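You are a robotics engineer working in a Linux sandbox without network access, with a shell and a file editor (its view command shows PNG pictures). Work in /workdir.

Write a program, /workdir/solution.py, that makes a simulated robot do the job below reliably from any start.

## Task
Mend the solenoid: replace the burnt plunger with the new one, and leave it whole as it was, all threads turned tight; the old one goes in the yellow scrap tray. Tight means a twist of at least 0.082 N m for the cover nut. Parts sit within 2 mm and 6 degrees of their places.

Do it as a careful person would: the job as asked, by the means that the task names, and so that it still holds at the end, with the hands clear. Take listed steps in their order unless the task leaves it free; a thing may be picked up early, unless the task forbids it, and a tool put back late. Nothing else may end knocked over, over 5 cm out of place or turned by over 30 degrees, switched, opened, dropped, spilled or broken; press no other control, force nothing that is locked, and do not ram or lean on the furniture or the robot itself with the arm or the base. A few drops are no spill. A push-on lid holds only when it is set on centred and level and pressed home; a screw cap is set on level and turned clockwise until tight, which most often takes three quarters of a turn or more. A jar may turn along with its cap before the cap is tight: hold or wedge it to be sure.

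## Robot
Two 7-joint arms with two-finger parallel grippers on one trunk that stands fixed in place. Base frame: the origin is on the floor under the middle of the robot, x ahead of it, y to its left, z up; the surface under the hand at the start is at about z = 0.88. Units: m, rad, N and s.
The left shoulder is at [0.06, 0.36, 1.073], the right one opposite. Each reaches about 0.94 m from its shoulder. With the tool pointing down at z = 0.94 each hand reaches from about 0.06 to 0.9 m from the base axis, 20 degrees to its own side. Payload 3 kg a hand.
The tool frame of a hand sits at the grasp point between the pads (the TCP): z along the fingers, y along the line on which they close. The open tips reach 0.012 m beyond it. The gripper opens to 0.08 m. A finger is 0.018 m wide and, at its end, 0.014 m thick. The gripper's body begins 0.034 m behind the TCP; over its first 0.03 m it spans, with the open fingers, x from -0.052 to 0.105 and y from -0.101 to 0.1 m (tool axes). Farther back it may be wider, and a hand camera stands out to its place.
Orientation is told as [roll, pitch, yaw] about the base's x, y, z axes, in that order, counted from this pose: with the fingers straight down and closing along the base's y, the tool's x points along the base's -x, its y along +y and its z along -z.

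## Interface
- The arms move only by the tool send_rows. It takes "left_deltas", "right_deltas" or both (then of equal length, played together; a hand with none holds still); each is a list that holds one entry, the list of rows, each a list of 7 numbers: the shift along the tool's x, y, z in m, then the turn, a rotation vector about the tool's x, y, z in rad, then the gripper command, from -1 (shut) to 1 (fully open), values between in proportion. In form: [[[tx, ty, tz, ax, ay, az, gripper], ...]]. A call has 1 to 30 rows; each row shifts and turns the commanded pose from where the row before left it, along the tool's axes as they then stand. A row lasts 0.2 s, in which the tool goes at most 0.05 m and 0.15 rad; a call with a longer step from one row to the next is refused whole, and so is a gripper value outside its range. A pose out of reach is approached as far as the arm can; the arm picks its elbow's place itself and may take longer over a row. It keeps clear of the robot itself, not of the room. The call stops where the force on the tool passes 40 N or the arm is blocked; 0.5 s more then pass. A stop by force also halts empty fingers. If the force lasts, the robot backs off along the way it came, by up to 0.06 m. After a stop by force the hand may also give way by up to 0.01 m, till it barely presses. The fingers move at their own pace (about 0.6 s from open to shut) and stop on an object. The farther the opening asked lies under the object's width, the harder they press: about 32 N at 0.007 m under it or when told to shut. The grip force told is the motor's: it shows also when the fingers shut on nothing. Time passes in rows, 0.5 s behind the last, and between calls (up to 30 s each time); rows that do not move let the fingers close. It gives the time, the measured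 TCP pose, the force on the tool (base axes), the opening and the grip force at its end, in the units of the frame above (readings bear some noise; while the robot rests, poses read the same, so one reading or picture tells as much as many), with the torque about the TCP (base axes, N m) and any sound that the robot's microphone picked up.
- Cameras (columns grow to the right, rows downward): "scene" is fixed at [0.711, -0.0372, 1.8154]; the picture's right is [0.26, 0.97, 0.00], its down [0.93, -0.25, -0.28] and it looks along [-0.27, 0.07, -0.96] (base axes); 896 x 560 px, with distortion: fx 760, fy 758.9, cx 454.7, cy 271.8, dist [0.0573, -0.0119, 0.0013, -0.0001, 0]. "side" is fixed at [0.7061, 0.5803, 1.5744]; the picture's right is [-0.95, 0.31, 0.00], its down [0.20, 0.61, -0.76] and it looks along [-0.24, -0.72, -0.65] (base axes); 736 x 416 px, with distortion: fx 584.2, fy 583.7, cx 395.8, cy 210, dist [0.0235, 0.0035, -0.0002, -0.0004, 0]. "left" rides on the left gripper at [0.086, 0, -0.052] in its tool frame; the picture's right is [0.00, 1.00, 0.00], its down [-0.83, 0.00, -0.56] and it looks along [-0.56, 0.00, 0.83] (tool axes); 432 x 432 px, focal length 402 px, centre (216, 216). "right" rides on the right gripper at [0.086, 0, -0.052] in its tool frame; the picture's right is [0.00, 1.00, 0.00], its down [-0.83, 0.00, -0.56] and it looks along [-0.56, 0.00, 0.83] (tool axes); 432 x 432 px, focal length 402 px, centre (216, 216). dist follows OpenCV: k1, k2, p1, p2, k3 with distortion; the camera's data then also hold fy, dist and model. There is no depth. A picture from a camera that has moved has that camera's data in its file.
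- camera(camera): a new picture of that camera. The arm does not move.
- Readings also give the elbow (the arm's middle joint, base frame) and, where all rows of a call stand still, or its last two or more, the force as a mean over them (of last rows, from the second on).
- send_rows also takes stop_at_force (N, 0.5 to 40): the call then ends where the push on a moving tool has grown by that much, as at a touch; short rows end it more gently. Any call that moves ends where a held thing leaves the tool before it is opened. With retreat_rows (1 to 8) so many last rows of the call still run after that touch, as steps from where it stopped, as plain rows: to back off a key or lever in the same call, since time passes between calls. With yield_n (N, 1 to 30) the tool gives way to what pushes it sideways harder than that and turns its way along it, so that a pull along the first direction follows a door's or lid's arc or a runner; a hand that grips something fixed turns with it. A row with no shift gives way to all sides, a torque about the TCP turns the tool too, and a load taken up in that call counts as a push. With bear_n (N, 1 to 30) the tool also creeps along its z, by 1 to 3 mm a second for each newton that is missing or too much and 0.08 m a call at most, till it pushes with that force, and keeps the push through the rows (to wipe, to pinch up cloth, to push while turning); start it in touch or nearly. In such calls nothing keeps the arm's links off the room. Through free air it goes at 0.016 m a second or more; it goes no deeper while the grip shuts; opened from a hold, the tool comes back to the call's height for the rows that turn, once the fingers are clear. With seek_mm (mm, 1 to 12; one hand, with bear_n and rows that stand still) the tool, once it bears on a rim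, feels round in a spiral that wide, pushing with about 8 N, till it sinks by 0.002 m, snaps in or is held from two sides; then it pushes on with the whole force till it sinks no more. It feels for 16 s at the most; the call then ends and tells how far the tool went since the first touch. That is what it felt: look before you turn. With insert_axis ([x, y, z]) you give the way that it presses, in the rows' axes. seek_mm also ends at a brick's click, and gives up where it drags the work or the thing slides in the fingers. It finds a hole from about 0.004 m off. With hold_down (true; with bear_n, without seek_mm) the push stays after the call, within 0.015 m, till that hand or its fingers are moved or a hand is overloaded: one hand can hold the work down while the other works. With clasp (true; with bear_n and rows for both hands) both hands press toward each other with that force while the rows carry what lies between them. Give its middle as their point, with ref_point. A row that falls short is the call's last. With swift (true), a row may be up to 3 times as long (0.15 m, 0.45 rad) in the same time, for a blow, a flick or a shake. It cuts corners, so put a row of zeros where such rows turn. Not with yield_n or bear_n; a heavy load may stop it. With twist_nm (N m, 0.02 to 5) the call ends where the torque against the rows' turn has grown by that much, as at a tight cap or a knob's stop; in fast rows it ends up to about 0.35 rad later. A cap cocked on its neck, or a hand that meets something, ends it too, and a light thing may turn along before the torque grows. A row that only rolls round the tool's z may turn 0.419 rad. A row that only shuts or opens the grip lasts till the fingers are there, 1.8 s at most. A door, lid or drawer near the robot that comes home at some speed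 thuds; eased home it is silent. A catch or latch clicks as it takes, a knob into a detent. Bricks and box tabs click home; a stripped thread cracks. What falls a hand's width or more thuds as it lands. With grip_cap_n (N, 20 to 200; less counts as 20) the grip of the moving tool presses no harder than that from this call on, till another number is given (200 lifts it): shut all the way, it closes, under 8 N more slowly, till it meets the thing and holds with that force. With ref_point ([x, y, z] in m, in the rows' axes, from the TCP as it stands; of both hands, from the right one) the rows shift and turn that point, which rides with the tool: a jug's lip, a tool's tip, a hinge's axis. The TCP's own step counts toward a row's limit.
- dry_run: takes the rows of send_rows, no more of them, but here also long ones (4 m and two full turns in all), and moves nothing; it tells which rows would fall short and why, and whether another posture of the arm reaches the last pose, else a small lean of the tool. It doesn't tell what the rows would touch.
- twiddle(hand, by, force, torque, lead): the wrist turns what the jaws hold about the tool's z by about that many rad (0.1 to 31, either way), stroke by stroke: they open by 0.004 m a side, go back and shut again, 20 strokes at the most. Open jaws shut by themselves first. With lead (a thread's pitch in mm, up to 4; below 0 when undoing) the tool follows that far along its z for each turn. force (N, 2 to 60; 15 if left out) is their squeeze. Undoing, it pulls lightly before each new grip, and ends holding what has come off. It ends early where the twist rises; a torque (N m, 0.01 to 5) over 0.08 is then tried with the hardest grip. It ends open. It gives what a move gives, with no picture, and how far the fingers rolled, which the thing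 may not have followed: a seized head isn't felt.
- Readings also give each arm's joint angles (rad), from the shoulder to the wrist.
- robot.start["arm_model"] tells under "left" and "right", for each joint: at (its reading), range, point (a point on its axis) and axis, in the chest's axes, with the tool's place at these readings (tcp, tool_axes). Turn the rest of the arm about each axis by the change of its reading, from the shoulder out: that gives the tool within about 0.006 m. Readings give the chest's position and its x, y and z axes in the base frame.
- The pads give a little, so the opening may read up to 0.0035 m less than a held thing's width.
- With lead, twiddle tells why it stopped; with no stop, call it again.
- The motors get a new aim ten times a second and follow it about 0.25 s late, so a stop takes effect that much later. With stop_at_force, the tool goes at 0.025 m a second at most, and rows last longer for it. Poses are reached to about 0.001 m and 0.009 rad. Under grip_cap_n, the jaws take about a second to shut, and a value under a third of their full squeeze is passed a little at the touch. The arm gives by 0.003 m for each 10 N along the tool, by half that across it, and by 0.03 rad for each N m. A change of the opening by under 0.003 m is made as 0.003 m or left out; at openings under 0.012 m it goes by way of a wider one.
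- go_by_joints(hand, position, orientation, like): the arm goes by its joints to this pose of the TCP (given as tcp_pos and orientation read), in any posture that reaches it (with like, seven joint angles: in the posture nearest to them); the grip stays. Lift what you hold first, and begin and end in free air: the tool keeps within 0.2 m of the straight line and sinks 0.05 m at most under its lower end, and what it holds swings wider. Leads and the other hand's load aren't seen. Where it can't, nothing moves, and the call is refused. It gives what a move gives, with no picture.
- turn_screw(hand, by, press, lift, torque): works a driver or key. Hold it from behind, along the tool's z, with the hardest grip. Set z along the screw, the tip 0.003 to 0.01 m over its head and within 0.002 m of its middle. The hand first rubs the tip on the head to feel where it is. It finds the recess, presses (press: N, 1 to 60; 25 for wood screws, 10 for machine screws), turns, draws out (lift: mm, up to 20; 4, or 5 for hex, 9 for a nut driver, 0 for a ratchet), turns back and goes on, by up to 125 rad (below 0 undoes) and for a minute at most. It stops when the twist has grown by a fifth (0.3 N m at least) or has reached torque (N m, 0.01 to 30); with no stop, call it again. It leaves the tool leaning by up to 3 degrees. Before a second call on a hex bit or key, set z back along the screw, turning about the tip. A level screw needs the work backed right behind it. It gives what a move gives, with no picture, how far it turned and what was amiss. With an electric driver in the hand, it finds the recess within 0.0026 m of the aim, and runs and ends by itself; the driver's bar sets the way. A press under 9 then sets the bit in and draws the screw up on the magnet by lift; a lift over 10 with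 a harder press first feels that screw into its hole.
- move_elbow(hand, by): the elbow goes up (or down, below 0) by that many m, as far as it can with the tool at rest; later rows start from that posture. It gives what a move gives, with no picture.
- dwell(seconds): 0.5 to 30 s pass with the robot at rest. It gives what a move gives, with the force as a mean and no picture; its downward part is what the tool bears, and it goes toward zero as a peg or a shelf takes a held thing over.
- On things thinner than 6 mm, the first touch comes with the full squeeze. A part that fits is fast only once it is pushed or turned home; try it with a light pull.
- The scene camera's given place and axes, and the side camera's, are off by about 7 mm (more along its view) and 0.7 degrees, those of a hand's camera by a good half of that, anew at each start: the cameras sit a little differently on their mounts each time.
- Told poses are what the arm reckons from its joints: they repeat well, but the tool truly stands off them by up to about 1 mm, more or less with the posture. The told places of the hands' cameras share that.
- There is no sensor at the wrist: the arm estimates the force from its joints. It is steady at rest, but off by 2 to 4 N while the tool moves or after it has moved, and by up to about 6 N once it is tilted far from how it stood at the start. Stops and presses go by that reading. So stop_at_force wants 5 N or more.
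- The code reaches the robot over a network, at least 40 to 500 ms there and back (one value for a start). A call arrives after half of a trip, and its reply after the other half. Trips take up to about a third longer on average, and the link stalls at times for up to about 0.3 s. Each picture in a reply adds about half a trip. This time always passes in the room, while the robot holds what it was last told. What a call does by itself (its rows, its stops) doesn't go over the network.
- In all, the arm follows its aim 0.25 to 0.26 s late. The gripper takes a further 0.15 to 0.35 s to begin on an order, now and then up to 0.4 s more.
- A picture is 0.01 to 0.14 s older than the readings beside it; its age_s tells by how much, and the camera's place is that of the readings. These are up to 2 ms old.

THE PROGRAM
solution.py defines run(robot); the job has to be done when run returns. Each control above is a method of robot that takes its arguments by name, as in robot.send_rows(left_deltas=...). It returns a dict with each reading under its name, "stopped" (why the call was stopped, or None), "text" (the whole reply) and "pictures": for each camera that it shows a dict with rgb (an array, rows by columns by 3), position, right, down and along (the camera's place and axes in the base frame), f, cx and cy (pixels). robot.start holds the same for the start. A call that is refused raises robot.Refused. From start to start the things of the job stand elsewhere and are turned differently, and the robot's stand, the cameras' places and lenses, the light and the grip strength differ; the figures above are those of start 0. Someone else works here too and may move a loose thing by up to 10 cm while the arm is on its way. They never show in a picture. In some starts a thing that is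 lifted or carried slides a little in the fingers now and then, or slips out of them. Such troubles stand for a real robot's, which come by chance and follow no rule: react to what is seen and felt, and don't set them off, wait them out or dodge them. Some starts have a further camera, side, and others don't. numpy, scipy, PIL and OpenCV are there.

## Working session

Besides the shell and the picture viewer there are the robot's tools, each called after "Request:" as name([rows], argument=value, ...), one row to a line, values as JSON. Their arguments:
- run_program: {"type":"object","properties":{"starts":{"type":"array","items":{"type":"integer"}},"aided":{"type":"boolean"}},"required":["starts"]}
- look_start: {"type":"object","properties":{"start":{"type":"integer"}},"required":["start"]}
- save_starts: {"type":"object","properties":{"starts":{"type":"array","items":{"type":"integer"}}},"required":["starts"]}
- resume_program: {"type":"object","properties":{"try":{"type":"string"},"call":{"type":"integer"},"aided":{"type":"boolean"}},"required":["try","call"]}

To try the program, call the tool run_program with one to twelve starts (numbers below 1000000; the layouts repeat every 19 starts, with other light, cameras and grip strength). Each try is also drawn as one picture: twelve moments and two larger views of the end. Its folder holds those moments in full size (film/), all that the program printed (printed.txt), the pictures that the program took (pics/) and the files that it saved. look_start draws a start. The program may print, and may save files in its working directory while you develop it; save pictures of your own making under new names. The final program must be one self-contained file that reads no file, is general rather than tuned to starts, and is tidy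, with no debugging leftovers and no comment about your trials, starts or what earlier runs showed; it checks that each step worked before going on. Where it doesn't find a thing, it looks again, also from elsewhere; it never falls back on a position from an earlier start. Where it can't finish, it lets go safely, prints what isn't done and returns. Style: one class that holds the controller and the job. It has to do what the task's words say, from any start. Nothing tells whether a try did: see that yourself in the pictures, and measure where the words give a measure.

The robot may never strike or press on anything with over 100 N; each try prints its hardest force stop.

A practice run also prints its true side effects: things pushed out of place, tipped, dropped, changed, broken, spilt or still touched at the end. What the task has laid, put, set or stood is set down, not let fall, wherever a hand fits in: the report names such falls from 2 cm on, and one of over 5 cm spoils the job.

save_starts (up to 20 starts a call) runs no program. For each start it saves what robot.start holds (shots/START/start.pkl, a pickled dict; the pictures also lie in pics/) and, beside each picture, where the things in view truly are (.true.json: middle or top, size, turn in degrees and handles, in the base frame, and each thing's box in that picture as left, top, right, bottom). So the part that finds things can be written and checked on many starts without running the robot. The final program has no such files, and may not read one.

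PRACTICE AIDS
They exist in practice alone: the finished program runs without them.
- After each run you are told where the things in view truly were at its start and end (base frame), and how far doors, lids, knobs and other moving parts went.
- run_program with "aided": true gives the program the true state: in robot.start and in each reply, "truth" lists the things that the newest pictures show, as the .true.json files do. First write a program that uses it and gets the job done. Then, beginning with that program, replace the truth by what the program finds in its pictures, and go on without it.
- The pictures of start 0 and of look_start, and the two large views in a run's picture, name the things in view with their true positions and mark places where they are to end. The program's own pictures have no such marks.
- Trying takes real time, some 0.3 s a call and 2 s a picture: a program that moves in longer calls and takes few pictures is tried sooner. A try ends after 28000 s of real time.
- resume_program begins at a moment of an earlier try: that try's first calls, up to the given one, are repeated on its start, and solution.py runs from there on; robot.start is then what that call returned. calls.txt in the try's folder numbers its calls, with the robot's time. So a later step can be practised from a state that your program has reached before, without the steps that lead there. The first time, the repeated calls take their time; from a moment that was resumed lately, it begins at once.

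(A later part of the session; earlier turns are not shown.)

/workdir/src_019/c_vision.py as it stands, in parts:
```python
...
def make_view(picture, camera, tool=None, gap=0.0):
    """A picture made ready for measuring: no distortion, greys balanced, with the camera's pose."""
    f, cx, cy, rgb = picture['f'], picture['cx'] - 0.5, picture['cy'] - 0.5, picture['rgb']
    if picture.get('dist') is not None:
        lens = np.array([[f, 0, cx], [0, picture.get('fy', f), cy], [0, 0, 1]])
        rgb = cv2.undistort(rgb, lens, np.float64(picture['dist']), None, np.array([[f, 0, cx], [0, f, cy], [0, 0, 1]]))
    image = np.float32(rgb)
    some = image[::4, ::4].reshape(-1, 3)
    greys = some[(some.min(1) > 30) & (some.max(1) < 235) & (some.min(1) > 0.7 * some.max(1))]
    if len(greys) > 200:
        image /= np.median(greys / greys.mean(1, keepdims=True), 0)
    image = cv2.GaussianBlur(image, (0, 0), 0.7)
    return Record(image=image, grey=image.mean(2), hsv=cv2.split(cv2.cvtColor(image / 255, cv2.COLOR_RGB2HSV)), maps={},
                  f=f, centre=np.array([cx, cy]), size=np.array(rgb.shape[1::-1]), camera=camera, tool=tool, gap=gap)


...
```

Request:
run_program(starts=[106,107,108,109,110,111,112,113,114,115,116,117], aided=true)

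```text
start 106: the program ran to its end; ended at 1216 s after 497 calls; force stops 0; side effects: none; picture: runs/026_start106/film.png
truly, at the start (base frame, m): solenoid body middle [0.501, 0.118, 0.927], turned -115.0 degrees; new plunger middle [0.622, 0.08, 0.911], turned -175.0 degrees; cover seal middle [0.502, 0.118, 0.954], turned -115.0 degrees; solenoid cover middle [0.503, 0.117, 0.966], turned -115.0 degrees; cover nut middle [0.531, 0.104, 0.965], turned -115.0 degrees; cover nut middle [0.493, 0.159, 0.965], turned -115.0 degrees; cover nut middle [0.465, 0.099, 0.965], turned -115.0 degrees; yellow scrap tray top [0.548, -0.202, 0.884], turned -80.0 degrees; rusty rotor middle [0.763, 0.02, 0.929], turned -90.0 degrees; yellow scrap tray middle [0.548, -0.202, 0.894], turned -80.0 degrees; wooden plunger block middle [0.511, -0.005, 0.891], turned -86.0 degrees; vice jaw middle [0.81, -0.278, 0.958], slid to 0.03 (shut 0.0, open 0.09); bright rotor middle [0.763, 0.14, 0.929], turned -90.0 degrees; shaft nut middle [0.765, 0.28, 1.026], turned -70.0 degrees; ribbed pulley middle [0.765, 0.28, 1.017], turned -70.0 degrees; fitted regulator middle [0.741, 0.5, 1.022], turned -90.0 degrees
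truly, at the end (base frame, m): solenoid body middle [0.504, 0.119, 0.927], turned -112.0 degrees; new plunger middle [0.499, 0.121, 0.931], turned 88.0 degrees; cover seal middle [0.506, 0.119, 0.954], turned -112.0 degrees; solenoid cover middle [0.507, 0.118, 0.966], turned -111.0 degrees; cover nut middle [0.535, 0.107, 0.965], turned 12.0 degrees; cover nut middle [0.494, 0.159, 0.965], turned 16.0 degrees; cover nut middle [0.469, 0.097, 0.965], turned -165.0 degrees; burnt plunger middle [0.54, -0.198, 0.915], turned -95.0 degrees; yellow scrap tray top [0.548, -0.202, 0.884], turned -80.0 degrees
truly, parts that move: vice jaw slides from 0 (shut) to 90 (open) mm: 30 at the start, 30 to 30 on the way, 30 at the end; upper right drawer slides from 0 (shut) to 320 (open) mm: 0 at the start, 0 to 0 on the way, 0 at the end; upper middle drawer slides from 0 (shut) to 320 (open) mm: 0 at the start, 0 to 0 on the way, 0 at the end; lower right drawer slides from 0 (shut) to 320 (open) mm: 0 at the start, 0 to 0 on the way, 0 at the end; vice handle turns from 0 (shut) to 6480 (open) degrees: 2160 at the start, 2160 to 2160 on the way, 2160 at the end
The solenoid is mended.

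start 107: the program ran to its end; ended at 1223 s after 497 calls; force stops 0; side effects: none; picture: runs/026_start107/film.png
truly, at the start (base frame, m): solenoid body middle [0.601, 0.273, 0.927], turned -73.0 degrees; new plunger middle [0.557, 0.166, 0.911], turned 163.0 degrees; cover seal middle [0.602, 0.273, 0.954], turned -73.0 degrees; solenoid cover middle [0.603, 0.274, 0.966], turned -73.0 degrees; cover nut middle [0.633, 0.282, 0.965], turned -73.0 degrees; cover nut middle [0.568, 0.298, 0.965], turned -73.0 degrees; cover nut middle [0.587, 0.234, 0.965], turned -73.0 degrees; yellow scrap tray top [0.592, -0.069, 0.884], turned -103.0 degrees; yellow scrap tray middle [0.592, -0.069, 0.894], turned -103.0 degrees; wooden plunger block middle [0.638, 0.135, 0.891], turned -55.0 degrees
truly, at the end (base frame, m): solenoid body middle [0.601, 0.275, 0.927], turned -70.0 degrees; new plunger middle [0.596, 0.273, 0.931], turned 59.0 degrees; cover seal middle [0.602, 0.275, 0.954], turned -69.0 degrees; solenoid cover middle [0.603, 0.275, 0.966], turned -69.0 degrees; cover nut middle [0.632, 0.286, 0.965], turned 57.0 degrees; cover nut middle [0.566, 0.297, 0.965], turned 60.0 degrees; cover nut middle [0.59, 0.235, 0.965], turned 55.0 degrees; burnt plunger middle [0.579, -0.064, 0.915], turned -120.0 degrees; yellow scrap tray top [0.592, -0.069, 0.884], turned -103.0 degrees
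truly, parts that move: upper right drawer slides from 0 (shut) to 320 (open) mm: 0 at the start, 0 to 0 on the way, 0 at the end; upper middle drawer slides from 0 (shut) to 320 (open) mm: 0 at the start, 0 to 0 on the way, 0 at the end; lower middle drawer slides from 0 (shut) to 320 (open) mm: 0 at the start, 0 to 0 on the way, 0 at the end; vice jaw slides from 0 (shut) to 90 (open) mm: 30 at the start, 30 to 30 on the way, 30 at the end; vice handle turns from 0 (shut) to 6480 (open) degrees: 2160 at the start, 2160 to 2160 on the way, 2160 at the end; lower right drawer slides from 0 (shut) to 320 (open) mm: 0 at the start, 0 to 0 on the way, 0 at the end
The solenoid is mended.

start 108: the program ran to its end; ended at 640 s after 256 calls; force stops 0; side effects: none; picture: runs/026_start108/film.png
truly, at the start (base frame, m): solenoid body middle [0.68, 0.14, 0.927], turned -81.0 degrees; new plunger middle [0.765, -0.107, 0.911], turned -162.0 degrees; cover seal middle [0.682, 0.14, 0.954], turned -81.0 degrees; solenoid cover middle [0.683, 0.141, 0.966], turned -81.0 degrees; cover nut middle [0.713, 0.146, 0.965], turned -81.0 degrees; cover nut middle [0.651, 0.169, 0.965], turned -81.0 degrees; cover nut middle [0.662, 0.103, 0.965], turned -81.0 degrees; yellow scrap tray top [0.643, -0.204, 0.884], turned -76.0 degrees; wooden plunger block middle [0.574, -0.066, 0.891], turned -59.0 degrees; shaft nut middle [0.865, 0.28, 1.026], turned -70.0 degrees; ribbed pulley middle [0.865, 0.28, 1.017], turned -70.0 degrees; fitted regulator middle [0.841, 0.5, 1.022], turned -90.0 degrees; regulator screw middle [0.851, 0.476, 1.009], turned -90.0 degrees; yellow scrap tray middle [0.643, -0.204, 0.894], turned -76.0 degrees; pulley-up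 alternator middle [0.865, 0.28, 0.956], turned -70.0 degrees; clean alternator middle [0.87, 0.5, 0.956], turned -90.0 degrees
truly, at the end (base frame, m): solenoid body middle [0.681, 0.14, 0.927], turned -77.0 degrees; new plunger middle [0.765, -0.107, 0.911], turned -162.0 degrees; arc shield middle [0.57, 0.066, 0.89], turned 26.0 degrees; cover seal middle [0.683, 0.14, 0.954], turned -77.0 degrees; solenoid cover middle [0.59, 0.225, 0.889], turned -73.0 degrees; cover nut middle [0.679, 0.271, 0.885], turned -35.0 degrees; cover nut middle [0.618, 0.295, 0.885], turned 55.0 degrees; cover nut middle [0.727, 0.307, 0.885], turned 146.0 degrees; burnt plunger middle [0.57, 0.139, 0.911], turned -24.0 degrees; yellow scrap tray top [0.643, -0.204, 0.884], turned -76.0 degrees
truly, parts that move: upper right drawer slides from 0 (shut) to 320 (open) mm: 0 at the start, 0 to 0 on the way, 0 at the end; upper middle drawer slides from 0 (shut) to 320 (open) mm: 0 at the start, 0 to 0 on the way, 0 at the end; lower right drawer slides from 0 (shut) to 320 (open) mm: 0 at the start, 0 to 0 on the way, 0 at the end
Giving up: it is out of reach. Not done: put the burnt plunger in the scrap tray; fit the new plunger; fit the arc shield; fit the cover; screw on cover nut 1; screw on cover nut 2; screw on cover nut 3.

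start 109: the program ran to its end; ended at 1359 s after 528 calls; force stops 0; side effects: none; picture: runs/026_start109/film.png
truly, at the start (base frame, m): solenoid body middle [0.563, 0.284, 0.927], turned -79.0 degrees; new plunger middle [0.619, 0.17, 0.911], turned -152.0 degrees; cover seal middle [0.564, 0.284, 0.954], turned -79.0 degrees; solenoid cover middle [0.565, 0.284, 0.966], turned -79.0 degrees; cover nut middle [0.595, 0.29, 0.965], turned -79.0 degrees; cover nut middle [0.532, 0.312, 0.965], turned -79.0 degrees; cover nut middle [0.545, 0.246, 0.965], turned -79.0 degrees; yellow scrap tray top [0.595, -0.108, 0.884], turned -111.0 degrees; yellow scrap tray middle [0.595, -0.108, 0.894], turned -111.0 degrees; wooden plunger block middle [0.632, 0.082, 0.891], turned -125.0 degrees; shaft nut middle [0.815, 0.38, 1.026], turned -70.0 degrees; ribbed pulley middle [0.815, 0.38, 1.017], turned -70.0 degrees; fitted regulator middle [0.791, 0.6, 1.022], turned -90.0 degrees; regulator screw middle [0.801, 0.576, 1.009], turned -90.0 degrees; rusty rotor middle [0.813, 0.12, 0.929], turned -90.0 degrees; vice jaw middle [0.86, -0.178, 0.958], slid to 0.03 (shut 0.0, open 0.09)
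truly, at the end (base frame, m): solenoid body middle [0.564, 0.283, 0.927], turned -76.0 degrees; new plunger middle [0.559, 0.282, 0.931], turned 12.0 degrees; cover seal middle [0.566, 0.284, 0.954], turned -76.0 degrees; solenoid cover middle [0.567, 0.284, 0.966], turned -75.0 degrees; cover nut middle [0.597, 0.292, 0.965], turned 51.0 degrees; cover nut middle [0.532, 0.31, 0.965], turned 51.0 degrees; cover nut middle [0.549, 0.245, 0.965], turned 49.0 degrees; burnt plunger middle [0.583, -0.1, 0.915], turned -105.0 degrees; yellow scrap tray top [0.595, -0.109, 0.884], turned -111.0 degrees
truly, parts that move: vice jaw slides from 0 (shut) to 90 (open) mm: 30 at the start, 30 to 30 on the way, 30 at the end; upper right drawer slides from 0 (shut) to 320 (open) mm: 0 at the start, 0 to 0 on the way, 0 at the end; upper middle drawer slides from 0 (shut) to 320 (open) mm: 0 at the start, 0 to 0 on the way, 0 at the end; vice handle turns from 0 (shut) to 6480 (open) degrees: 2160 at the start, 2160 to 2160 on the way, 2160 at the end
Trying again: the cover nut is no longer under the hand.
The solenoid is mended.

start 110: the program ran to its end; ended at 1304 s after 502 calls; force stops 0; side effects: none; picture: runs/026_start110/film.png
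truly, at the start (base frame, m): solenoid body middle [0.546, 0.014, 0.927], turned -85.0 degrees; new plunger middle [0.554, 0.144, 0.911], turned 51.0 degrees; cover seal middle [0.547, 0.014, 0.954], turned -85.0 degrees; solenoid cover middle [0.548, 0.015, 0.966], turned -85.0 degrees; cover nut middle [0.579, 0.017, 0.965], turned -85.0 degrees; cover nut middle [0.518, 0.045, 0.965], turned -85.0 degrees; cover nut middle [0.524, -0.021, 0.965], turned -85.0 degrees; yellow scrap tray top [0.544, -0.21, 0.884], turned -93.0 degrees; shaft nut middle [0.815, 0.23, 1.026], turned -70.0 degrees; ribbed pulley middle [0.815, 0.23, 1.017], turned -70.0 degrees; vice jaw middle [0.86, -0.328, 0.958], slid to 0.03 (shut 0.0, open 0.09); pulley-up alternator middle [0.815, 0.23, 0.956], turned -70.0 degrees; yellow scrap tray middle [0.544, -0.21, 0.894], turned -93.0 degrees; wooden plunger block middle [0.539, -0.1, 0.891], turned -83.0 degrees; rusty rotor middle [0.813, -0.03, 0.929], turned -90.0 degrees; vice handle middle [0.86, -0.415, 0.942], turned to 2160.0 degrees (shut 0.0, open 6480.0)
truly, at the end (base frame, m): solenoid body middle [0.55, 0.006, 0.927], turned -85.0 degrees; new plunger middle [0.545, 0.005, 0.931], turned 68.0 degrees; cover seal middle [0.551, 0.005, 0.954], turned -85.0 degrees; solenoid cover middle [0.552, 0.005, 0.966], turned -85.0 degrees; cover nut middle [0.583, 0.009, 0.965], turned 43.0 degrees; cover nut middle [0.522, 0.037, 0.965], turned 42.0 degrees; cover nut middle [0.529, -0.03, 0.965], turned 40.0 degrees; burnt plunger middle [0.534, -0.2, 0.915], turned -131.0 degrees; yellow scrap tray top [0.544, -0.21, 0.884], turned -93.0 degrees
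truly, parts that move: vice jaw slides from 0 (shut) to 90 (open) mm: 30 at the start, 30 to 30 on the way, 30 at the end; vice handle turns from 0 (shut) to 6480 (open) degrees: 2160 at the start, 2160 to 2160 on the way, 2160 at the end; upper right drawer slides from 0 (shut) to 320 (open) mm: 0 at the start, 0 to 0 on the way, 0 at the end; upper middle drawer slides from 0 (shut) to 320 (open) mm: 0 at the start, 0 to 0 on the way, 0 at the end; lower right drawer slides from 0 (shut) to 320 (open) mm: 0 at the start, 0 to 0 on the way, 0 at the end
The solenoid is mended.

start 111: the program ran to its end; ended at 1336 s after 534 calls; force stops 0; side effects: none; picture: runs/026_start111/film.png
truly, at the start (base frame, m): solenoid body middle [0.658, 0.147, 0.927], turned -165.0 degrees; new plunger middle [0.538, -0.064, 0.911], turned -114.0 degrees; cover seal middle [0.658, 0.146, 0.954], turned -165.0 degrees; solenoid cover middle [0.658, 0.145, 0.966], turned -165.0 degrees; cover nut middle [0.666, 0.115, 0.965], turned -165.0 degrees; cover nut middle [0.683, 0.179, 0.965], turned -165.0 degrees; cover nut middle [0.619, 0.162, 0.965], turned -165.0 degrees; yellow scrap tray top [0.379, -0.189, 0.884], turned -152.0 degrees; rusty rotor middle [0.695, -0.172, 0.929], turned -135.0 degrees; yellow scrap tray middle [0.379, -0.189, 0.894], turned -152.0 degrees; vice jaw middle [0.518, -0.416, 0.958], slid to 0.03 (shut 0.0, open 0.09); wooden plunger block middle [0.472, 0.012, 0.891], turned -123.0 degrees; bright rotor middle [0.78, -0.087, 0.929], turned -135.0 degrees; vice handle middle [0.456, -0.477, 0.942], turned to 2160.0 degrees (shut 0.0, open 6480.0)
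truly, at the end (base frame, m): solenoid body middle [0.658, 0.143, 0.927], turned -166.0 degrees; new plunger middle [0.657, 0.148, 0.931], turned -130.0 degrees; cover seal middle [0.659, 0.141, 0.954], turned -166.0 degrees; solenoid cover middle [0.66, 0.14, 0.966], turned -166.0 degrees; cover nut middle [0.666, 0.11, 0.965], turned 20.0 degrees; cover nut middle [0.685, 0.175, 0.965], turned -38.0 degrees; cover nut middle [0.62, 0.159, 0.965], turned -40.0 degrees; burnt plunger middle [0.371, -0.176, 0.915], turned 101.0 degrees; vice jaw middle [0.518, -0.416, 0.958], slid to 0.03 (shut 0.0, open 0.09)
truly, parts that move: vice jaw slides from 0 (shut) to 90 (open) mm: 30 at the start, 30 to 30 on the way, 30 at the end; vice handle turns from 0 (shut) to 6480 (open) degrees: 2160 at the start, 2160 to 2160 on the way, 2160 at the end; upper right drawer slides from 0 (shut) to 320 (open) mm: 0 at the start, 0 to 0 on the way, 0 at the end; upper middle drawer slides from 0 (shut) to 320 (open) mm: 0 at the start, 0 to 0 on the way, 0 at the end; lower middle drawer slides from 0 (shut) to 320 (open) mm: 0 at the start, 0 to 0 on the way, 0 at the end; lower right drawer slides from 0 (shut) to 320 (open) mm: 0 at the start, 0 to 0 on the way, 0 at the end
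Trying again: the cover nut is no longer under the hand.
The solenoid is mended.

start 112: the program ran to its end; ended at 1479 s after 559 calls; force stops 0; side effects: none; picture: runs/026_start112/film.png
truly, at the start (base frame, m): solenoid body middle [0.624, 0.004, 0.927], turned -132.0 degrees; new plunger middle [0.627, 0.161, 0.911], turned 119.0 degrees; cover seal middle [0.625, 0.003, 0.954], turned -132.0 degrees; solenoid cover middle [0.625, 0.003, 0.966], turned -132.0 degrees; cover nut middle [0.648, -0.018, 0.965], turned -132.0 degrees; cover nut middle [0.628, 0.045, 0.965], turned -132.0 degrees; cover nut middle [0.583, -0.004, 0.965], turned -132.0 degrees; yellow scrap tray top [0.408, -0.054, 0.884], turned -148.0 degrees; vice jaw middle [0.588, -0.345, 0.958], slid to 0.03 (shut 0.0, open 0.09); vice handle middle [0.527, -0.407, 0.942], turned to 2160.0 degrees (shut 0.0, open 6480.0); rusty rotor middle [0.766, -0.101, 0.929], turned -135.0 degrees; yellow scrap tray middle [0.408, -0.054, 0.894], turned -148.0 degrees; shaft nut middle [0.951, 0.081, 1.026], turned -115.0 degrees; ribbed pulley middle [0.951, 0.081, 1.017], turned -115.0 degrees; bright rotor middle [0.851, -0.016, 0.929], turned -135.0 degrees; wooden plunger block middle [0.481, 0.05, 0.891], turned -152.0 degrees
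truly, at the end (base frame, m): solenoid body middle [0.622, 0.001, 0.927], turned -140.0 degrees; new plunger middle [0.618, 0.005, 0.931], turned 173.0 degrees; cover seal middle [0.623, 0.0, 0.954], turned -140.0 degrees; solenoid cover middle [0.623, 0.0, 0.966], turned -141.0 degrees; cover nut middle [0.643, -0.024, 0.965], turned -15.0 degrees; cover nut middle [0.631, 0.041, 0.965], turned -10.0 degrees; cover nut middle [0.58, -0.001, 0.965], turned 108.0 degrees; burnt plunger middle [0.398, -0.042, 0.915], turned 129.0 degrees; yellow scrap tray top [0.408, -0.054, 0.884], turned -148.0 degrees
truly, parts that move: vice jaw slides from 0 (shut) to 90 (open) mm: 30 at the start, 30 to 30 on the way, 30 at the end; vice handle turns from 0 (shut) to 6480 (open) degrees: 2160 at the start, 2160 to 2160 on the way, 2160 at the end; upper right drawer slides from 0 (shut) to 320 (open) mm: 0 at the start, 0 to 0 on the way, 0 at the end; lower right drawer slides from 0 (shut) to 320 (open) mm: 0 at the start, 0 to 0 on the way, 0 at the end
Trying again: the cover nut slipped out of the fingers.
The solenoid is mended.

start 113: the program ran to its end; ended at 1241 s after 493 calls; force stops 0; side effects: none; picture: runs/026_start113/film.png
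truly, at the start (base frame, m): solenoid body middle [0.73, 0.254, 0.927], turned -100.0 degrees; new plunger middle [0.627, 0.253, 0.911], turned -144.0 degrees; cover seal middle [0.731, 0.254, 0.954], turned -100.0 degrees; solenoid cover middle [0.732, 0.254, 0.966], turned -100.0 degrees; cover nut middle [0.762, 0.248, 0.965], turned -100.0 degrees; cover nut middle [0.711, 0.291, 0.965], turned -100.0 degrees; cover nut middle [0.7, 0.226, 0.965], turned -100.0 degrees; yellow scrap tray top [0.767, -0.001, 0.884], turned -92.0 degrees; wooden plunger block middle [0.627, 0.096, 0.891], turned -116.0 degrees; yellow scrap tray middle [0.767, -0.001, 0.894], turned -92.0 degrees
truly, at the end (base frame, m): solenoid body middle [0.717, 0.257, 0.927], turned -103.0 degrees; new plunger middle [0.712, 0.258, 0.931], turned -97.0 degrees; cover seal middle [0.718, 0.257, 0.954], turned -103.0 degrees; solenoid cover middle [0.719, 0.256, 0.966], turned -103.0 degrees; cover nut middle [0.749, 0.249, 0.965], turned 25.0 degrees; cover nut middle [0.7, 0.295, 0.965], turned 28.0 degrees; cover nut middle [0.686, 0.23, 0.965], turned 26.0 degrees; burnt plunger middle [0.757, 0.004, 0.915], turned -177.0 degrees; yellow scrap tray top [0.767, -0.001, 0.884], turned -92.0 degrees
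truly, parts that move: upper right drawer slides from 0 (shut) to 320 (open) mm: 0 at the start, 0 to 0 on the way, 0 at the end; vice jaw slides from 0 (shut) to 90 (open) mm: 30 at the start, 30 to 30 on the way, 30 at the end; upper middle drawer slides from 0 (shut) to 320 (open) mm: 0 at the start, 0 to 0 on the way, 0 at the end; lower right drawer slides from 0 (shut) to 320 (open) mm: 0 at the start, 0 to 0 on the way, 0 at the end; vice handle turns from 0 (shut) to 6480 (open) degrees: 2160 at the start, 2160 to 2160 on the way, 2160 at the end
The solenoid is mended.

start 114: the program ran to its end; ended at 1325 s after 503 calls; force stops 0; side effects: none; picture: runs/026_start114/film.png
truly, at the start (base frame, m): solenoid body middle [0.683, 0.088, 0.927], turned -123.0 degrees; new plunger middle [0.587, 0.001, 0.911], turned 172.0 degrees; cover seal middle [0.684, 0.087, 0.954], turned -123.0 degrees; solenoid cover middle [0.685, 0.087, 0.966], turned -123.0 degrees; cover nut middle [0.711, 0.07, 0.965], turned -123.0 degrees; cover nut middle [0.68, 0.129, 0.965], turned -123.0 degrees; cover nut middle [0.644, 0.073, 0.965], turned -123.0 degrees; yellow scrap tray top [0.529, -0.106, 0.884], turned -147.0 degrees; vice jaw middle [0.588, -0.345, 0.958], slid to 0.03 (shut 0.0, open 0.09); vice handle middle [0.527, -0.407, 0.942], turned to 2160.0 degrees (shut 0.0, open 6480.0); wooden plunger block middle [0.542, 0.071, 0.891], turned -137.0 degrees; yellow scrap tray middle [0.529, -0.106, 0.894], turned -147.0 degrees; rusty rotor middle [0.766, -0.101, 0.929], turned -135.0 degrees
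truly, at the end (base frame, m): solenoid body middle [0.675, 0.091, 0.927], turned -129.0 degrees; new plunger middle [0.671, 0.095, 0.931], turned -77.0 degrees; cover seal middle [0.676, 0.09, 0.954], turned -130.0 degrees; solenoid cover middle [0.677, 0.089, 0.966], turned -130.0 degrees; cover nut middle [0.701, 0.07, 0.965], turned -4.0 degrees; cover nut middle [0.677, 0.132, 0.965], turned -2.0 degrees; cover nut middle [0.635, 0.08, 0.965], turned -3.0 degrees; burnt plunger middle [0.519, -0.096, 0.915], turned 167.0 degrees; yellow scrap tray top [0.529, -0.106, 0.884], turned -147.0 degrees
truly, parts that move: vice jaw slides from 0 (shut) to 90 (open) mm: 30 at the start, 30 to 30 on the way, 30 at the end; vice handle turns from 0 (shut) to 6480 (open) degrees: 2160 at the start, 2160 to 2160 on the way, 2160 at the end; upper right drawer slides from 0 (shut) to 320 (open) mm: 0 at the start, 0 to 0 on the way, 0 at the end; lower right drawer slides from 0 (shut) to 320 (open) mm: 0 at the start, 0 to 0 on the way, 0 at the end
The solenoid is mended.

start 115: the program ran to its end; ended at 1245 s after 506 calls; force stops 0; side effects: none; picture: runs/026_start115/film.png
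truly, at the start (base frame, m): solenoid body middle [0.585, 0.065, 0.927], turned -116.0 degrees; new plunger middle [0.696, 0.054, 0.911], turned 170.0 degrees; cover seal middle [0.586, 0.064, 0.954], turned -116.0 degrees; solenoid cover middle [0.587, 0.064, 0.966], turned -116.0 degrees; cover nut middle [0.615, 0.051, 0.965], turned -116.0 degrees; cover nut middle [0.577, 0.106, 0.965], turned -116.0 degrees; cover nut middle [0.548, 0.045, 0.965], turned -116.0 degrees; yellow scrap tray top [0.655, -0.192, 0.884], turned -117.0 degrees; yellow scrap tray middle [0.655, -0.192, 0.894], turned -117.0 degrees; wooden plunger block middle [0.637, -0.059, 0.891], turned -106.0 degrees; shaft nut middle [0.865, 0.28, 1.026], turned -70.0 degrees; ribbed pulley middle [0.865, 0.28, 1.017], turned -70.0 degrees; vice jaw middle [0.91, -0.278, 0.958], slid to 0.03 (shut 0.0, open 0.09); pulley-up alternator middle [0.865, 0.28, 0.956], turned -70.0 degrees
truly, at the end (base frame, m): solenoid body middle [0.579, 0.067, 0.927], turned -128.0 degrees; new plunger middle [0.575, 0.07, 0.931], turned -124.0 degrees; cover seal middle [0.58, 0.066, 0.954], turned -129.0 degrees; solenoid cover middle [0.58, 0.066, 0.966], turned -128.0 degrees; cover nut middle [0.605, 0.047, 0.965], turned 1.0 degrees; cover nut middle [0.58, 0.108, 0.965], turned -1.0 degrees; cover nut middle [0.539, 0.056, 0.965], turned -2.0 degrees; burnt plunger middle [0.649, -0.186, 0.915], turned -70.0 degrees; yellow scrap tray top [0.655, -0.192, 0.884], turned -117.0 degrees
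truly, parts that move: vice jaw slides from 0 (shut) to 90 (open) mm: 30 at the start, 30 to 30 on the way, 30 at the end; upper right drawer slides from 0 (shut) to 320 (open) mm: 0 at the start, 0 to 0 on the way, 0 at the end; upper middle drawer slides from 0 (shut) to 320 (open) mm: 0 at the start, 0 to 0 on the way, 0 at the end; lower right drawer slides from 0 (shut) to 320 (open) mm: 0 at the start, 0 to 0 on the way, 0 at the end; vice handle turns from 0 (shut) to 6480 (open) degrees: 2160 at the start, 2160 to 2160 on the way, 2160 at the end
The solenoid is mended.

start 116: the program ran to its end; ended at 1445 s after 625 calls; force stops 0; side effects: none; picture: runs/026_start116/film.png
truly, at the start (base frame, m): solenoid body middle [0.625, 0.125, 0.927], turned -123.0 degrees; new plunger middle [0.619, -0.03, 0.911], turned 176.0 degrees; cover seal middle [0.626, 0.124, 0.954], turned -123.0 degrees; solenoid cover middle [0.627, 0.124, 0.966], turned -123.0 degrees; cover nut middle [0.653, 0.107, 0.965], turned -123.0 degrees; cover nut middle [0.623, 0.166, 0.965], turned -123.0 degrees; cover nut middle [0.587, 0.11, 0.965], turned -123.0 degrees; yellow scrap tray top [0.552, -0.156, 0.884], turned -80.0 degrees; yellow scrap tray middle [0.552, -0.156, 0.894], turned -80.0 degrees; wooden plunger block middle [0.513, 0.003, 0.891], turned -104.0 degrees; vice jaw middle [0.86, -0.228, 0.958], slid to 0.03 (shut 0.0, open 0.09); shaft nut middle [0.815, 0.33, 1.026], turned -70.0 degrees; ribbed pulley middle [0.815, 0.33, 1.017], turned -70.0 degrees; vice handle middle [0.86, -0.316, 0.942], turned to 2160.0 degrees (shut 0.0, open 6480.0); pulley-up alternator middle [0.815, 0.33, 0.956], turned -70.0 degrees; regulator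 screw middle [0.801, 0.526, 1.009], turned -90.0 degrees
truly, at the end (base frame, m): solenoid body middle [0.626, 0.128, 0.927], turned -126.0 degrees; new plunger middle [0.622, 0.13, 0.931], turned -101.0 degrees; cover seal middle [0.627, 0.127, 0.954], turned -126.0 degrees; solenoid cover middle [0.628, 0.127, 0.966], turned -126.0 degrees; cover nut middle [0.653, 0.108, 0.965], turned 1.0 degrees; cover nut middle [0.626, 0.169, 0.965], turned -58.0 degrees; cover nut middle [0.587, 0.115, 0.965], turned 2.0 degrees; burnt plunger middle [0.54, -0.146, 0.915], turned 147.0 degrees; yellow scrap tray top [0.552, -0.156, 0.884], turned -80.0 degrees
truly, parts that move: vice jaw slides from 0 (shut) to 90 (open) mm: 30 at the start, 30 to 30 on the way, 30 at the end; vice handle turns from 0 (shut) to 6480 (open) degrees: 2160 at the start, 2160 to 2160 on the way, 2160 at the end; upper right drawer slides from 0 (shut) to 320 (open) mm: 0 at the start, 0 to 0 on the way, 0 at the end; upper middle drawer slides from 0 (shut) to 320 (open) mm: 0 at the start, 0 to 0 on the way, 0 at the end; lower right drawer slides from 0 (shut) to 320 (open) mm: 0 at the start, 0 to 0 on the way, 0 at the end
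Trying again: the arc shield slid in the fingers.
Trying again: the arc shield slid in the fingers.
Trying again: the arc shield slid in the fingers.
Trying again: the cover nut has been moved.
Trying again: the hand met something on its way to the cover nut.
The solenoid is mended.

start 117: the program ran to its end; ended at 1302 s after 544 calls; force stops 0; side effects: none; picture: runs/026_start117/film.png
truly, at the start (base frame, m): solenoid body middle [0.434, 0.116, 0.927], turned -122.0 degrees; new plunger middle [0.513, -0.016, 0.911], turned 115.0 degrees; cover seal middle [0.435, 0.115, 0.954], turned -122.0 degrees; solenoid cover middle [0.436, 0.115, 0.966], turned -122.0 degrees; cover nut middle [0.462, 0.098, 0.965], turned -122.0 degrees; cover nut middle [0.431, 0.157, 0.965], turned -122.0 degrees; cover nut middle [0.395, 0.101, 0.965], turned -122.0 degrees; yellow scrap tray top [0.485, -0.184, 0.884], turned -100.0 degrees; fitted regulator middle [0.641, 0.5, 1.022], turned -90.0 degrees; regulator screw middle [0.651, 0.476, 1.009], turned -90.0 degrees; regulator screw middle [0.651, 0.523, 1.009], turned -90.0 degrees; shaft nut middle [0.665, 0.28, 1.026], turned -70.0 degrees; ribbed pulley middle [0.665, 0.28, 1.017], turned -70.0 degrees; clean alternator middle [0.67, 0.5, 0.956], turned -90.0 degrees; pulley-up alternator middle [0.665, 0.28, 0.956], turned -70.0 degrees; yellow scrap tray middle [0.485, -0.184, 0.894], turned -100.0 degrees
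truly, at the end (base frame, m): solenoid body middle [0.432, 0.116, 0.927], turned -127.0 degrees; new plunger middle [0.427, 0.119, 0.931], turned 34.0 degrees; cover seal middle [0.433, 0.115, 0.954], turned -127.0 degrees; solenoid cover middle [0.433, 0.114, 0.966], turned -127.0 degrees; cover nut middle [0.458, 0.096, 0.965], turned -1.0 degrees; cover nut middle [0.432, 0.157, 0.965], turned 1.0 degrees; cover nut middle [0.392, 0.104, 0.965], turned 0.0 degrees; burnt plunger middle [0.475, -0.171, 0.915], turned -133.0 degrees; yellow scrap tray top [0.485, -0.184, 0.884], turned -100.0 degrees; ribbed pulley middle [0.665, 0.28, 1.017], turned -70.0 degrees; pulley-up alternator middle [0.665, 0.28, 0.956], turned -70.0 degrees
truly, parts that move: upper right drawer slides from 0 (shut) to 320 (open) mm: 0 at the start, 0 to 0 on the way, 0 at the end; lower right drawer slides from 0 (shut) to 320 (open) mm: 0 at the start, 0 to 0 on the way, 0 at the end; vice jaw slides from 0 (shut) to 90 (open) mm: 30 at the start, 30 to 30 on the way, 30 at the end; vice handle turns from 0 (shut) to 6480 (open) degrees: 2160 at the start, 2160 to 2160 on the way, 2160 at the end
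Trying again: the cover is no longer under the hand.
The solenoid is mended.
```

```bash
cd /workdir; for r in 113 107 106; do echo == $r; grep -E "twist|gap" runs/026_start$r/trace.txt | cut -c1-260; done; echo; tail -12 runs/026_start108/trace.txt | cut -c1-200
```

```text
== 113
 827 c357 p83 twist 0.12 -30.4 ['fingers rolled: 1.047', 'strokes: 1']
 837 c361 p84 twist 0.12 -30.0 ['fingers rolled: 1.047', 'strokes: 1']
 852 c365 p85 twist 0.12 19.7 ['fingers rolled: 0.035', 'strokes: 2', 'stopped: the twist at the wrist rose to the torque asked for']
 865 c367 p85 twist 0.19 9.3 ['fingers rolled: 0.017', 'strokes: 2', 'stopped: the twist at the wrist rose to the torque asked for']
1012 c418 p96 twist 0.12 -30.5 ['fingers rolled: 1.047', 'strokes: 1']
1022 c422 p97 twist 0.12 -30.0 ['fingers rolled: 1.047', 'strokes: 1']
1038 c426 p98 twist 0.12 17.3 ['fingers rolled: 0.035', 'strokes: 2', 'stopped: the twist at the wrist rose to the torque asked for']
1051 c428 p98 twist 0.19 8.4 ['fingers rolled: 0.017', 'strokes: 2', 'stopped: the twist at the wrist rose to the torque asked for']
1196 c479 p109 twist 0.12 -30.3 ['fingers rolled: 1.047', 'strokes: 1']
1207 c483 p110 twist 0.12 -30.0 ['fingers rolled: 1.047', 'strokes: 1']
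1222 c487 p111 twist 0.12 16.6 ['fingers rolled: 0.035', 'strokes: 2', 'stopped: the twist at the wrist rose to the torque asked for']
1235 c489 p111 twist 0.19 7.5 ['fingers rolled: 0.017', 'strokes: 2', 'stopped: the twist at the wrist rose to the torque asked for']
== 107
 820 c361 p83 twist 0.12 -30.4 ['fingers rolled: 1.047', 'strokes: 1']
 830 c365 p84 twist 0.12 -29.9 ['fingers rolled: 1.047', 'strokes: 1']
 845 c369 p85 twist 0.12 16.6 ['fingers rolled: 0.035', 'strokes: 2', 'stopped: the twist at the wrist rose to the torque asked for']
 858 c371 p85 twist 0.19 6.5 ['fingers rolled: 0.035', 'strokes: 2', 'stopped: the twist at the wrist rose to the torque asked for']
1001 c422 p96 twist 0.12 -30.4 ['fingers rolled: 1.047', 'strokes: 1']
1011 c426 p97 twist 0.12 -30.1 ['fingers rolled: 1.047', 'strokes: 1']
1025 c430 p98 twist 0.12 19.6 ['fingers rolled: 0.035', 'strokes: 2', 'stopped: the twist at the wrist rose to the torque asked for']
1038 c432 p98 twist 0.19 9.2 ['fingers rolled: 0.017', 'strokes: 2', 'stopped: the twist at the wrist rose to the torque asked for']
1179 c483 p109 twist 0.12 -30.4 ['fingers rolled: 1.047', 'strokes: 1']
1188 c487 p110 twist 0.12 -30.0 ['fingers rolled: 1.047', 'strokes: 1']
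1204 c491 p111 twist 0.12 15.7 ['fingers rolled: 0.192', 'strokes: 2', 'stopped: the twist at the wrist rose to the torque asked for']
1217 c493 p111 twist 0.19 4.6 ['fingers rolled: 0.035', 'strokes: 2', 'stopped: the twist at the wrist rose to the torque asked for']
== 106
 805 c361 p85 twist 0.12 -30.3 ['fingers rolled: 1.047', 'strokes: 1']
 815 c365 p86 twist 0.12 -29.8 ['fingers rolled: 1.047', 'strokes: 1']
 831 c369 p87 twist 0.12 17.2 ['fingers rolled: 0.035', 'strokes: 2', 'stopped: the twist at the wrist rose to the torque asked for']
 844 c371 p87 twist 0.19 7.0 ['fingers rolled: 0.035', 'strokes: 2', 'stopped: the twist at the wrist rose to the torque asked for']
 988 c422 p98 twist 0.12 -30.3 ['fingers rolled: 1.047', 'strokes: 1']
 998 c426 p99 twist 0.12 -29.9 ['fingers rolled: 1.047', 'strokes: 1']
1014 c430 p100 twist 0.12 16.1 ['fingers rolled: 0.035', 'strokes: 2', 'stopped: the twist at the wrist rose to the torque asked for']
1027 c432 p100 twist 0.19 5.5 ['fingers rolled: 0.035', 'strokes: 2', 'stopped: the twist at the wrist rose to the torque asked for']
1172 c483 p111 twist 0.12 -30.2 ['fingers rolled: 1.047', 'strokes: 1']
1182 c487 p112 twist 0.12 -30.1 ['fingers rolled: 1.047', 'strokes: 1']
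1198 c491 p113 twist 0.12 10.0 ['fingers rolled: 0.192', 'strokes: 2', 'stopped: the twist at the wrist rose to the torque asked for']
1211 c493 p113 twist 0.19 3.1 ['fingers rolled: 0.017', 'strokes: 2', 'stopped: the twist at the wrist rose to the torque asked for']

 560 c216 p50 take out arc shield 1.0332
 577 c222 p50 set down arc shield [ 0.2  -0.75 -0.16] True 0.0
 580 c225 p51 see arc shield 1.0 [-0.27  0.29 -0.97]
 580 c225 p51 STEP put the burnt plunger in the scrap tray
 585 c228 p52 see solenoid 0.9865 [ 0.18 -0.32  0.4 ]
 588 c231 p53 see solenoid 0.9858 [-0.03  0.02 -0.12]
 592 c233 p53 take out burnt plunger -1.2381
 595 c235 p53 FAIL it is out of reach
 608 c239 p53 set down burnt plunger [0.79 0.39 0.21] True 0.0
 610 c242 p54 see burnt plunger None None
 610 c242 p54 SEARCH burnt plunger
 627 c254 p57 examine [0.57 0.14 0.88] [570.4  138.93 909.53] 0.0 0.3819 True
```

```bash
cd /workdir; for r in 109 111 117 112; do echo == $r; grep -B4 -A9 SETBACK runs/026_start$r/trace.txt | cut -c1-200| sed 's/np.float64//g'; done
```

```text
== 109
1114 c434 p101 twist 0.19 5.6 ['fingers rolled: 0.017', 'strokes: 2', 'stopped: the twist at the wrist rose to the torque asked for']
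1116 c436 p102 STEP screw on cover nut 3
1120 c439 p103 see nut 0.9109 [ 0.29 -0.96  0.  ]
1124 c441 p104 see nut 0.4183 None
1124 c441 p104 SETBACK the cover nut is no longer under the hand
1129 c444 p105 see nut 0.4377 None
1129 c444 p105 SEARCH cover nut
1144 c455 p108 examine [0.6  0.49 0.88] [577.37 489.89 884.88] 1.8502 0.1389 False
1149 c458 p109 changes [[0.65 0.56]]
1160 c466 p112 examine [0.65 0.56 0.88] [647.1  564.26 886.28] 0.0368 0.4876 True
1164 c468 p113 see nut 0.9189 [0.8  0.06 0.  ]
1170 c470 p114 see nut 0.8904 [0.13 0.43 0.  ]
1174 c474 p115 held cover nut by far view [ 0.15  0.   14.97] close [ 0.54  0.61 14.97] 0.5931 0.0115
1181 c478 p116 see solenoid 0.8936 [-0.54  0.15  0.89]
== 111
 719 c320 p79 home cover [-0.01  0.06  0.05] 0.9716
 719 c320 p79 STEP screw on cover nut 1
 725 c323 p80 see nut 0.862 [ 0.2  -0.03  0.  ]
 730 c325 p81 see nut 0.243 None
 730 c325 p81 SETBACK the cover nut is no longer under the hand
 734 c328 p82 see nut 0.1974 None
 734 c328 p82 SEARCH cover nut
 748 c339 p85 examine [0.79 0.19 0.88] [807.61 181.55 889.99] 1.6069 0.1516 False
 754 c342 p86 changes [[0.78 0.13] [0.77 0.32]]
 765 c350 p89 examine [0.78 0.13 0.88] [778.86 134.35 884.04] 0.0956 0.5308 True
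 773 c352 p90 see nut 0.9055 [-1.01  0.17  0.  ]
 778 c354 p91 see nut 0.8965 [0.42 0.16 0.  ]
 782 c358 p92 held cover nut by far view [ 0.19  0.   14.86] close [-1.41 -0.   14.87] 0.7434 0.0113
 788 c362 p93 see solenoid 0.9274 [-0.17 -0.62 -0.55]
== 117
 658 c291 p70 home arc shield [ 0.07 -1.   -0.98] 1.0
 658 c291 p70 STEP fit the cover
 661 c294 p71 see cover 1.0 [ 0.04 -0.27  0.32]
 665 c296 p72 see cover None None
 665 c296 p72 SETBACK the cover is no longer under the hand
 669 c299 p73 see cover None None
 669 c299 p73 SEARCH cover
 685 c312 p77 examine [0.4  0.31 0.88] [402.84 308.99 888.88] 0.0153 0.8914 True
 694 c315 p78 see cover 1.0 [ 0.28 -0.26  0.57]
 698 c317 p79 see cover 0.9848 [ 0.02  0.28 -0.7 ]
 703 c321 p80 held cover by far view [ 0.07  0.   17.05] close [ 0.37 -0.06 17.1 ] 0.9873 0.0432
 709 c325 p81 see solenoid 0.9686 [ 0.25 -0.15  0.15]
 711 c328 p82 see solenoid 0.991 [ 0.03  0.02 -0.29]
 711 c328 p82 hold [-0.28  0.44] 0.2447 0.7975 0.0432
== 112
 965 c380 p91 see nut 0.9091 [-0.29 -0.98  0.  ]
 970 c382 p92 see nut 0.8611 [-0.01  0.82  0.  ]
 975 c386 p93 held cover nut by far view [-0.1  0.  16.5] close [ 0.3   0.01 16.5 ] 0.5486 0.0113
 982 c389 p93 STOP stopped in row 13 (left hand): the held thing left the tool; the commanded pose is now the measured one
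 982 c389 p93 SETBACK the cover nut slipped out of the fingers
 985 c391 p93 SEARCH cover nut
 997 c399 p96 examine [0.63 0.09 0.88] [633.15  63.75 885.15] 1.7326 0.2202 False
1002 c401 p97 changes [[0.61 0.12] [0.68 0.09] [0.79 0.18]]
1014 c409 p100 examine [0.61 0.12 0.88] [620.36 140.19 887.65] 1.4842 0.1983 False
1032 c419 p103 examine [0.68 0.09 0.88] [680.41 101.1  885.25] 0.0 0.4633 True
1032 c419 p103 ANYHOW cover nut -2.2226 -0.3 crowding 0 cost 1.0445 {'slant': (-0.30000000000000004), 'skew': (0.0), 'stands': np.True_, 'lean': (-0.30000000000000004)}
1064 c428 p103 set down cover nut [ 0.12 -0.46 -0.1 ] True -0.293
1076 c434 p104 see nut 0.8692 [ 1.41 -0.05  0.  ]
1083 c437 p105 see nut 0.8771 [-0.23  0.59  0.  ]
```

```bash
cd /workdir; sed -n '/STEP fit the arc/,/STEP fit the cover/p' runs/026_start116/trace.txt | cut -c1-170| sed 's/np.float64//g'; grep -B8 -A22 "has been moved" runs/026_start116/trace.txt | cut -c1-200| sed 's/np.float64//g'
```

```text
 625 c272 p64 STEP fit the arc shield
 629 c275 p65 see arc shield 1.0 [-0.02  0.06  0.18]
 634 c277 p66 see arc shield 1.0 [-0.07 -0.12  0.06]
 638 c281 p67 held arc shield by far view [ 0.06  0.   22.09] close [ 0.87 -0.02 21.86] 1.0 0.018
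 645 c285 p68 see solenoid 0.9324 [-0.01  0.04  0.14]
 647 c288 p69 see solenoid 0.9281 [ 0.24 -0.36 -0.21]
 647 c288 p69 hold [0.19 3.5 ] -0.0 1.0 0.0177
 647 c288 p69 SETBACK the arc shield slid in the fingers
 661 c293 p69 set down arc shield [-0.5  -0.03  4.43] True 0.0
 664 c296 p70 see arc shield 1.0 [-0.3  -0.38  0.15]
 666 c299 p71 see arc shield 1.0 [-0.15 -0.55  0.09]
 671 c301 p72 see arc shield 1.0 [ 0.18  0.6  -0.43]
 675 c305 p73 held arc shield by far view [-0.    0.   22.28] close [ 0.35 -0.08 21.54] 1.0 0.018
 681 c309 p74 see solenoid 0.9324 [-0.03  0.25  0.05]
 684 c312 p75 see solenoid 0.9515 [-0.24  0.08 -0.27]
 684 c312 p75 hold [0.32 3.19] -0.0 1.0 0.0178
 684 c312 p75 SETBACK the arc shield slid in the fingers
 698 c317 p75 set down arc shield [ 0.52 -0.41  4.25] True 0.0
 700 c320 p76 see arc shield 1.0 [ 0.4  -0.7  -0.23]
 703 c323 p77 see arc shield 1.0 [ 0.15 -0.23  0.19]
 708 c325 p78 see arc shield 1.0 [-0.06  0.34  0.26]
 712 c329 p79 held arc shield by far view [ 0.38  0.   21.76] close [ 0.39  0.04 21.44] 1.0 0.018
 718 c333 p80 see solenoid 0.9524 [ 0.16 -0.08  0.56]
 721 c336 p81 see solenoid 0.9333 [ 0.02 -0.04 -0.61]
 721 c336 p81 hold [0.13 2.58] 0.0 1.0 0.018
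 721 c336 p81 SETBACK the arc shield slid in the fingers
 735 c341 p81 set down arc shield [ 0.06 -0.08  3.04] True 0.0
 738 c344 p82 see arc shield 1.0 [-0.01 -0.75  0.04]
 741 c347 p83 see arc shield 1.0 [-0.07 -0.12  0.06]
 745 c349 p84 see arc shield 0.9865 [-0.15  0.32 -0.01]
 749 c353 p85 held arc shield by far view [-0.23  0.   21.49] close [-0.06 -0.15 21.16] 1.0 0.018
 756 c357 p86 see solenoid 0.967 [ 0.06 -0.26  0.46]
 758 c360 p87 see solenoid 0.9756 [-0.15  0.4  -0.33]
 758 c360 p87 hold [-0.1   0.14] -0.0 1.0 0.018
 758 c360 p87 studs [0.02 0.02 0.  ] -0.1789 35
 764 c364 p87 PECK arc shield 0 [0.05 0.19] z 71.0
 767 c367 p88 see solenoid 0.973 [ 0.15 -0.22  0.27]
 767 c367 p88 home arc shield [ 1.3   0.02 -0.92] 0.95
 767 c367 p88 STEP fit the cover
 798 c390 p94 see solenoid 0.8685 [ 0.21 -0.13  0.81]
 798 c390 p94 home cover [ 0.29  0.01 -0.22] 0.9929
 798 c390 p94 STEP screw on cover nut 1
 800 c393 p95 see nut 0.3952 None
 800 c393 p95 SEARCH cover nut
 811 c401 p98 examine [0.68 0.3  0.88] [669.96 318.8  886.37] 1.5195 0.1744 False
 815 c403 p99 changes [[0.64 0.22]]
 825 c411 p102 examine [0.64 0.22 0.88] [640.7  224.56 885.02] 0.1093 0.5263 True
 825 c411 p102 SETBACK the cover nut has been moved
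 827 c412 p102 ANYHOW cover nut -1.8651 -0.3 crowding 25 cost 5.9731 {'slant': (-0.30000000000000004), 'skew': (0.0), 'stands': np.True_, 'lean': (-0.30000000000000004)}
 841 c415 p102 SETBACK the hand met something on its way to the cover nut
 844 c416 p102 SEARCH cover nut
 854 c424 p105 examine [0.64 0.22 0.88] [640.5  223.86 885.62] 0.0 0.5331 True
 854 c424 p105 ANYHOW cover nut 1.2768 0.7 crowding 57 cost 9.2053 {'slant': (0.7000000000000002), 'skew': (0.0), 'stands': np.True_, 'lean': (0.7000000000000002)}
 880 c433 p105 set down cover nut [ 0.35 -0.   -0.31] True 0.691
 889 c439 p106 see nut 0.9055 [0.36 1.01 0.  ]
 892 c442 p107 see nut 0.892 [ 0.2  -0.53  0.  ]
 897 c444 p108 see nut 0.8963 [-0.22  0.39  0.  ]
 901 c448 p109 held cover nut by far view [ 0.35  0.   15.68] close [-0.05 -0.01 15.68] 0.7021 0.0114
 909 c452 p110 see solenoid 0.8791 [-0.3   0.62 -0.09]
 911 c455 p111 see solenoid 0.9173 [-0.01 -0.11 -0.33]
 911 c455 p111 hold [0.4 0. ] -0.0 0.5972 0.0114
 911 c455 p111 studs [ 0.24 -0.27  0.  ] 0.0 25
 916 c459 p111 PECK cover nut 0 [0.07 0.12] z 85.9
 941 c464 p112 see solenoid 0.925 [-0.04  1.4  -0.26]
 945 c468 p112 pull 0.0 0.0114
 968 c473 p113 see solenoid 0.9231 [0.05 1.   0.31]
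 990 c477 p114 see solenoid 0.9167 [-0.35  0.18 -0.41]
1010 c481 p115 see solenoid 0.9406 [-0.12  1.36  0.05]
1026 c485 p116 see solenoid 0.9684 [0.   0.36 0.23]
1034 c488 p116 twist 0.12 -30.3 ['fingers rolled: 1.047', 'strokes: 1']
```

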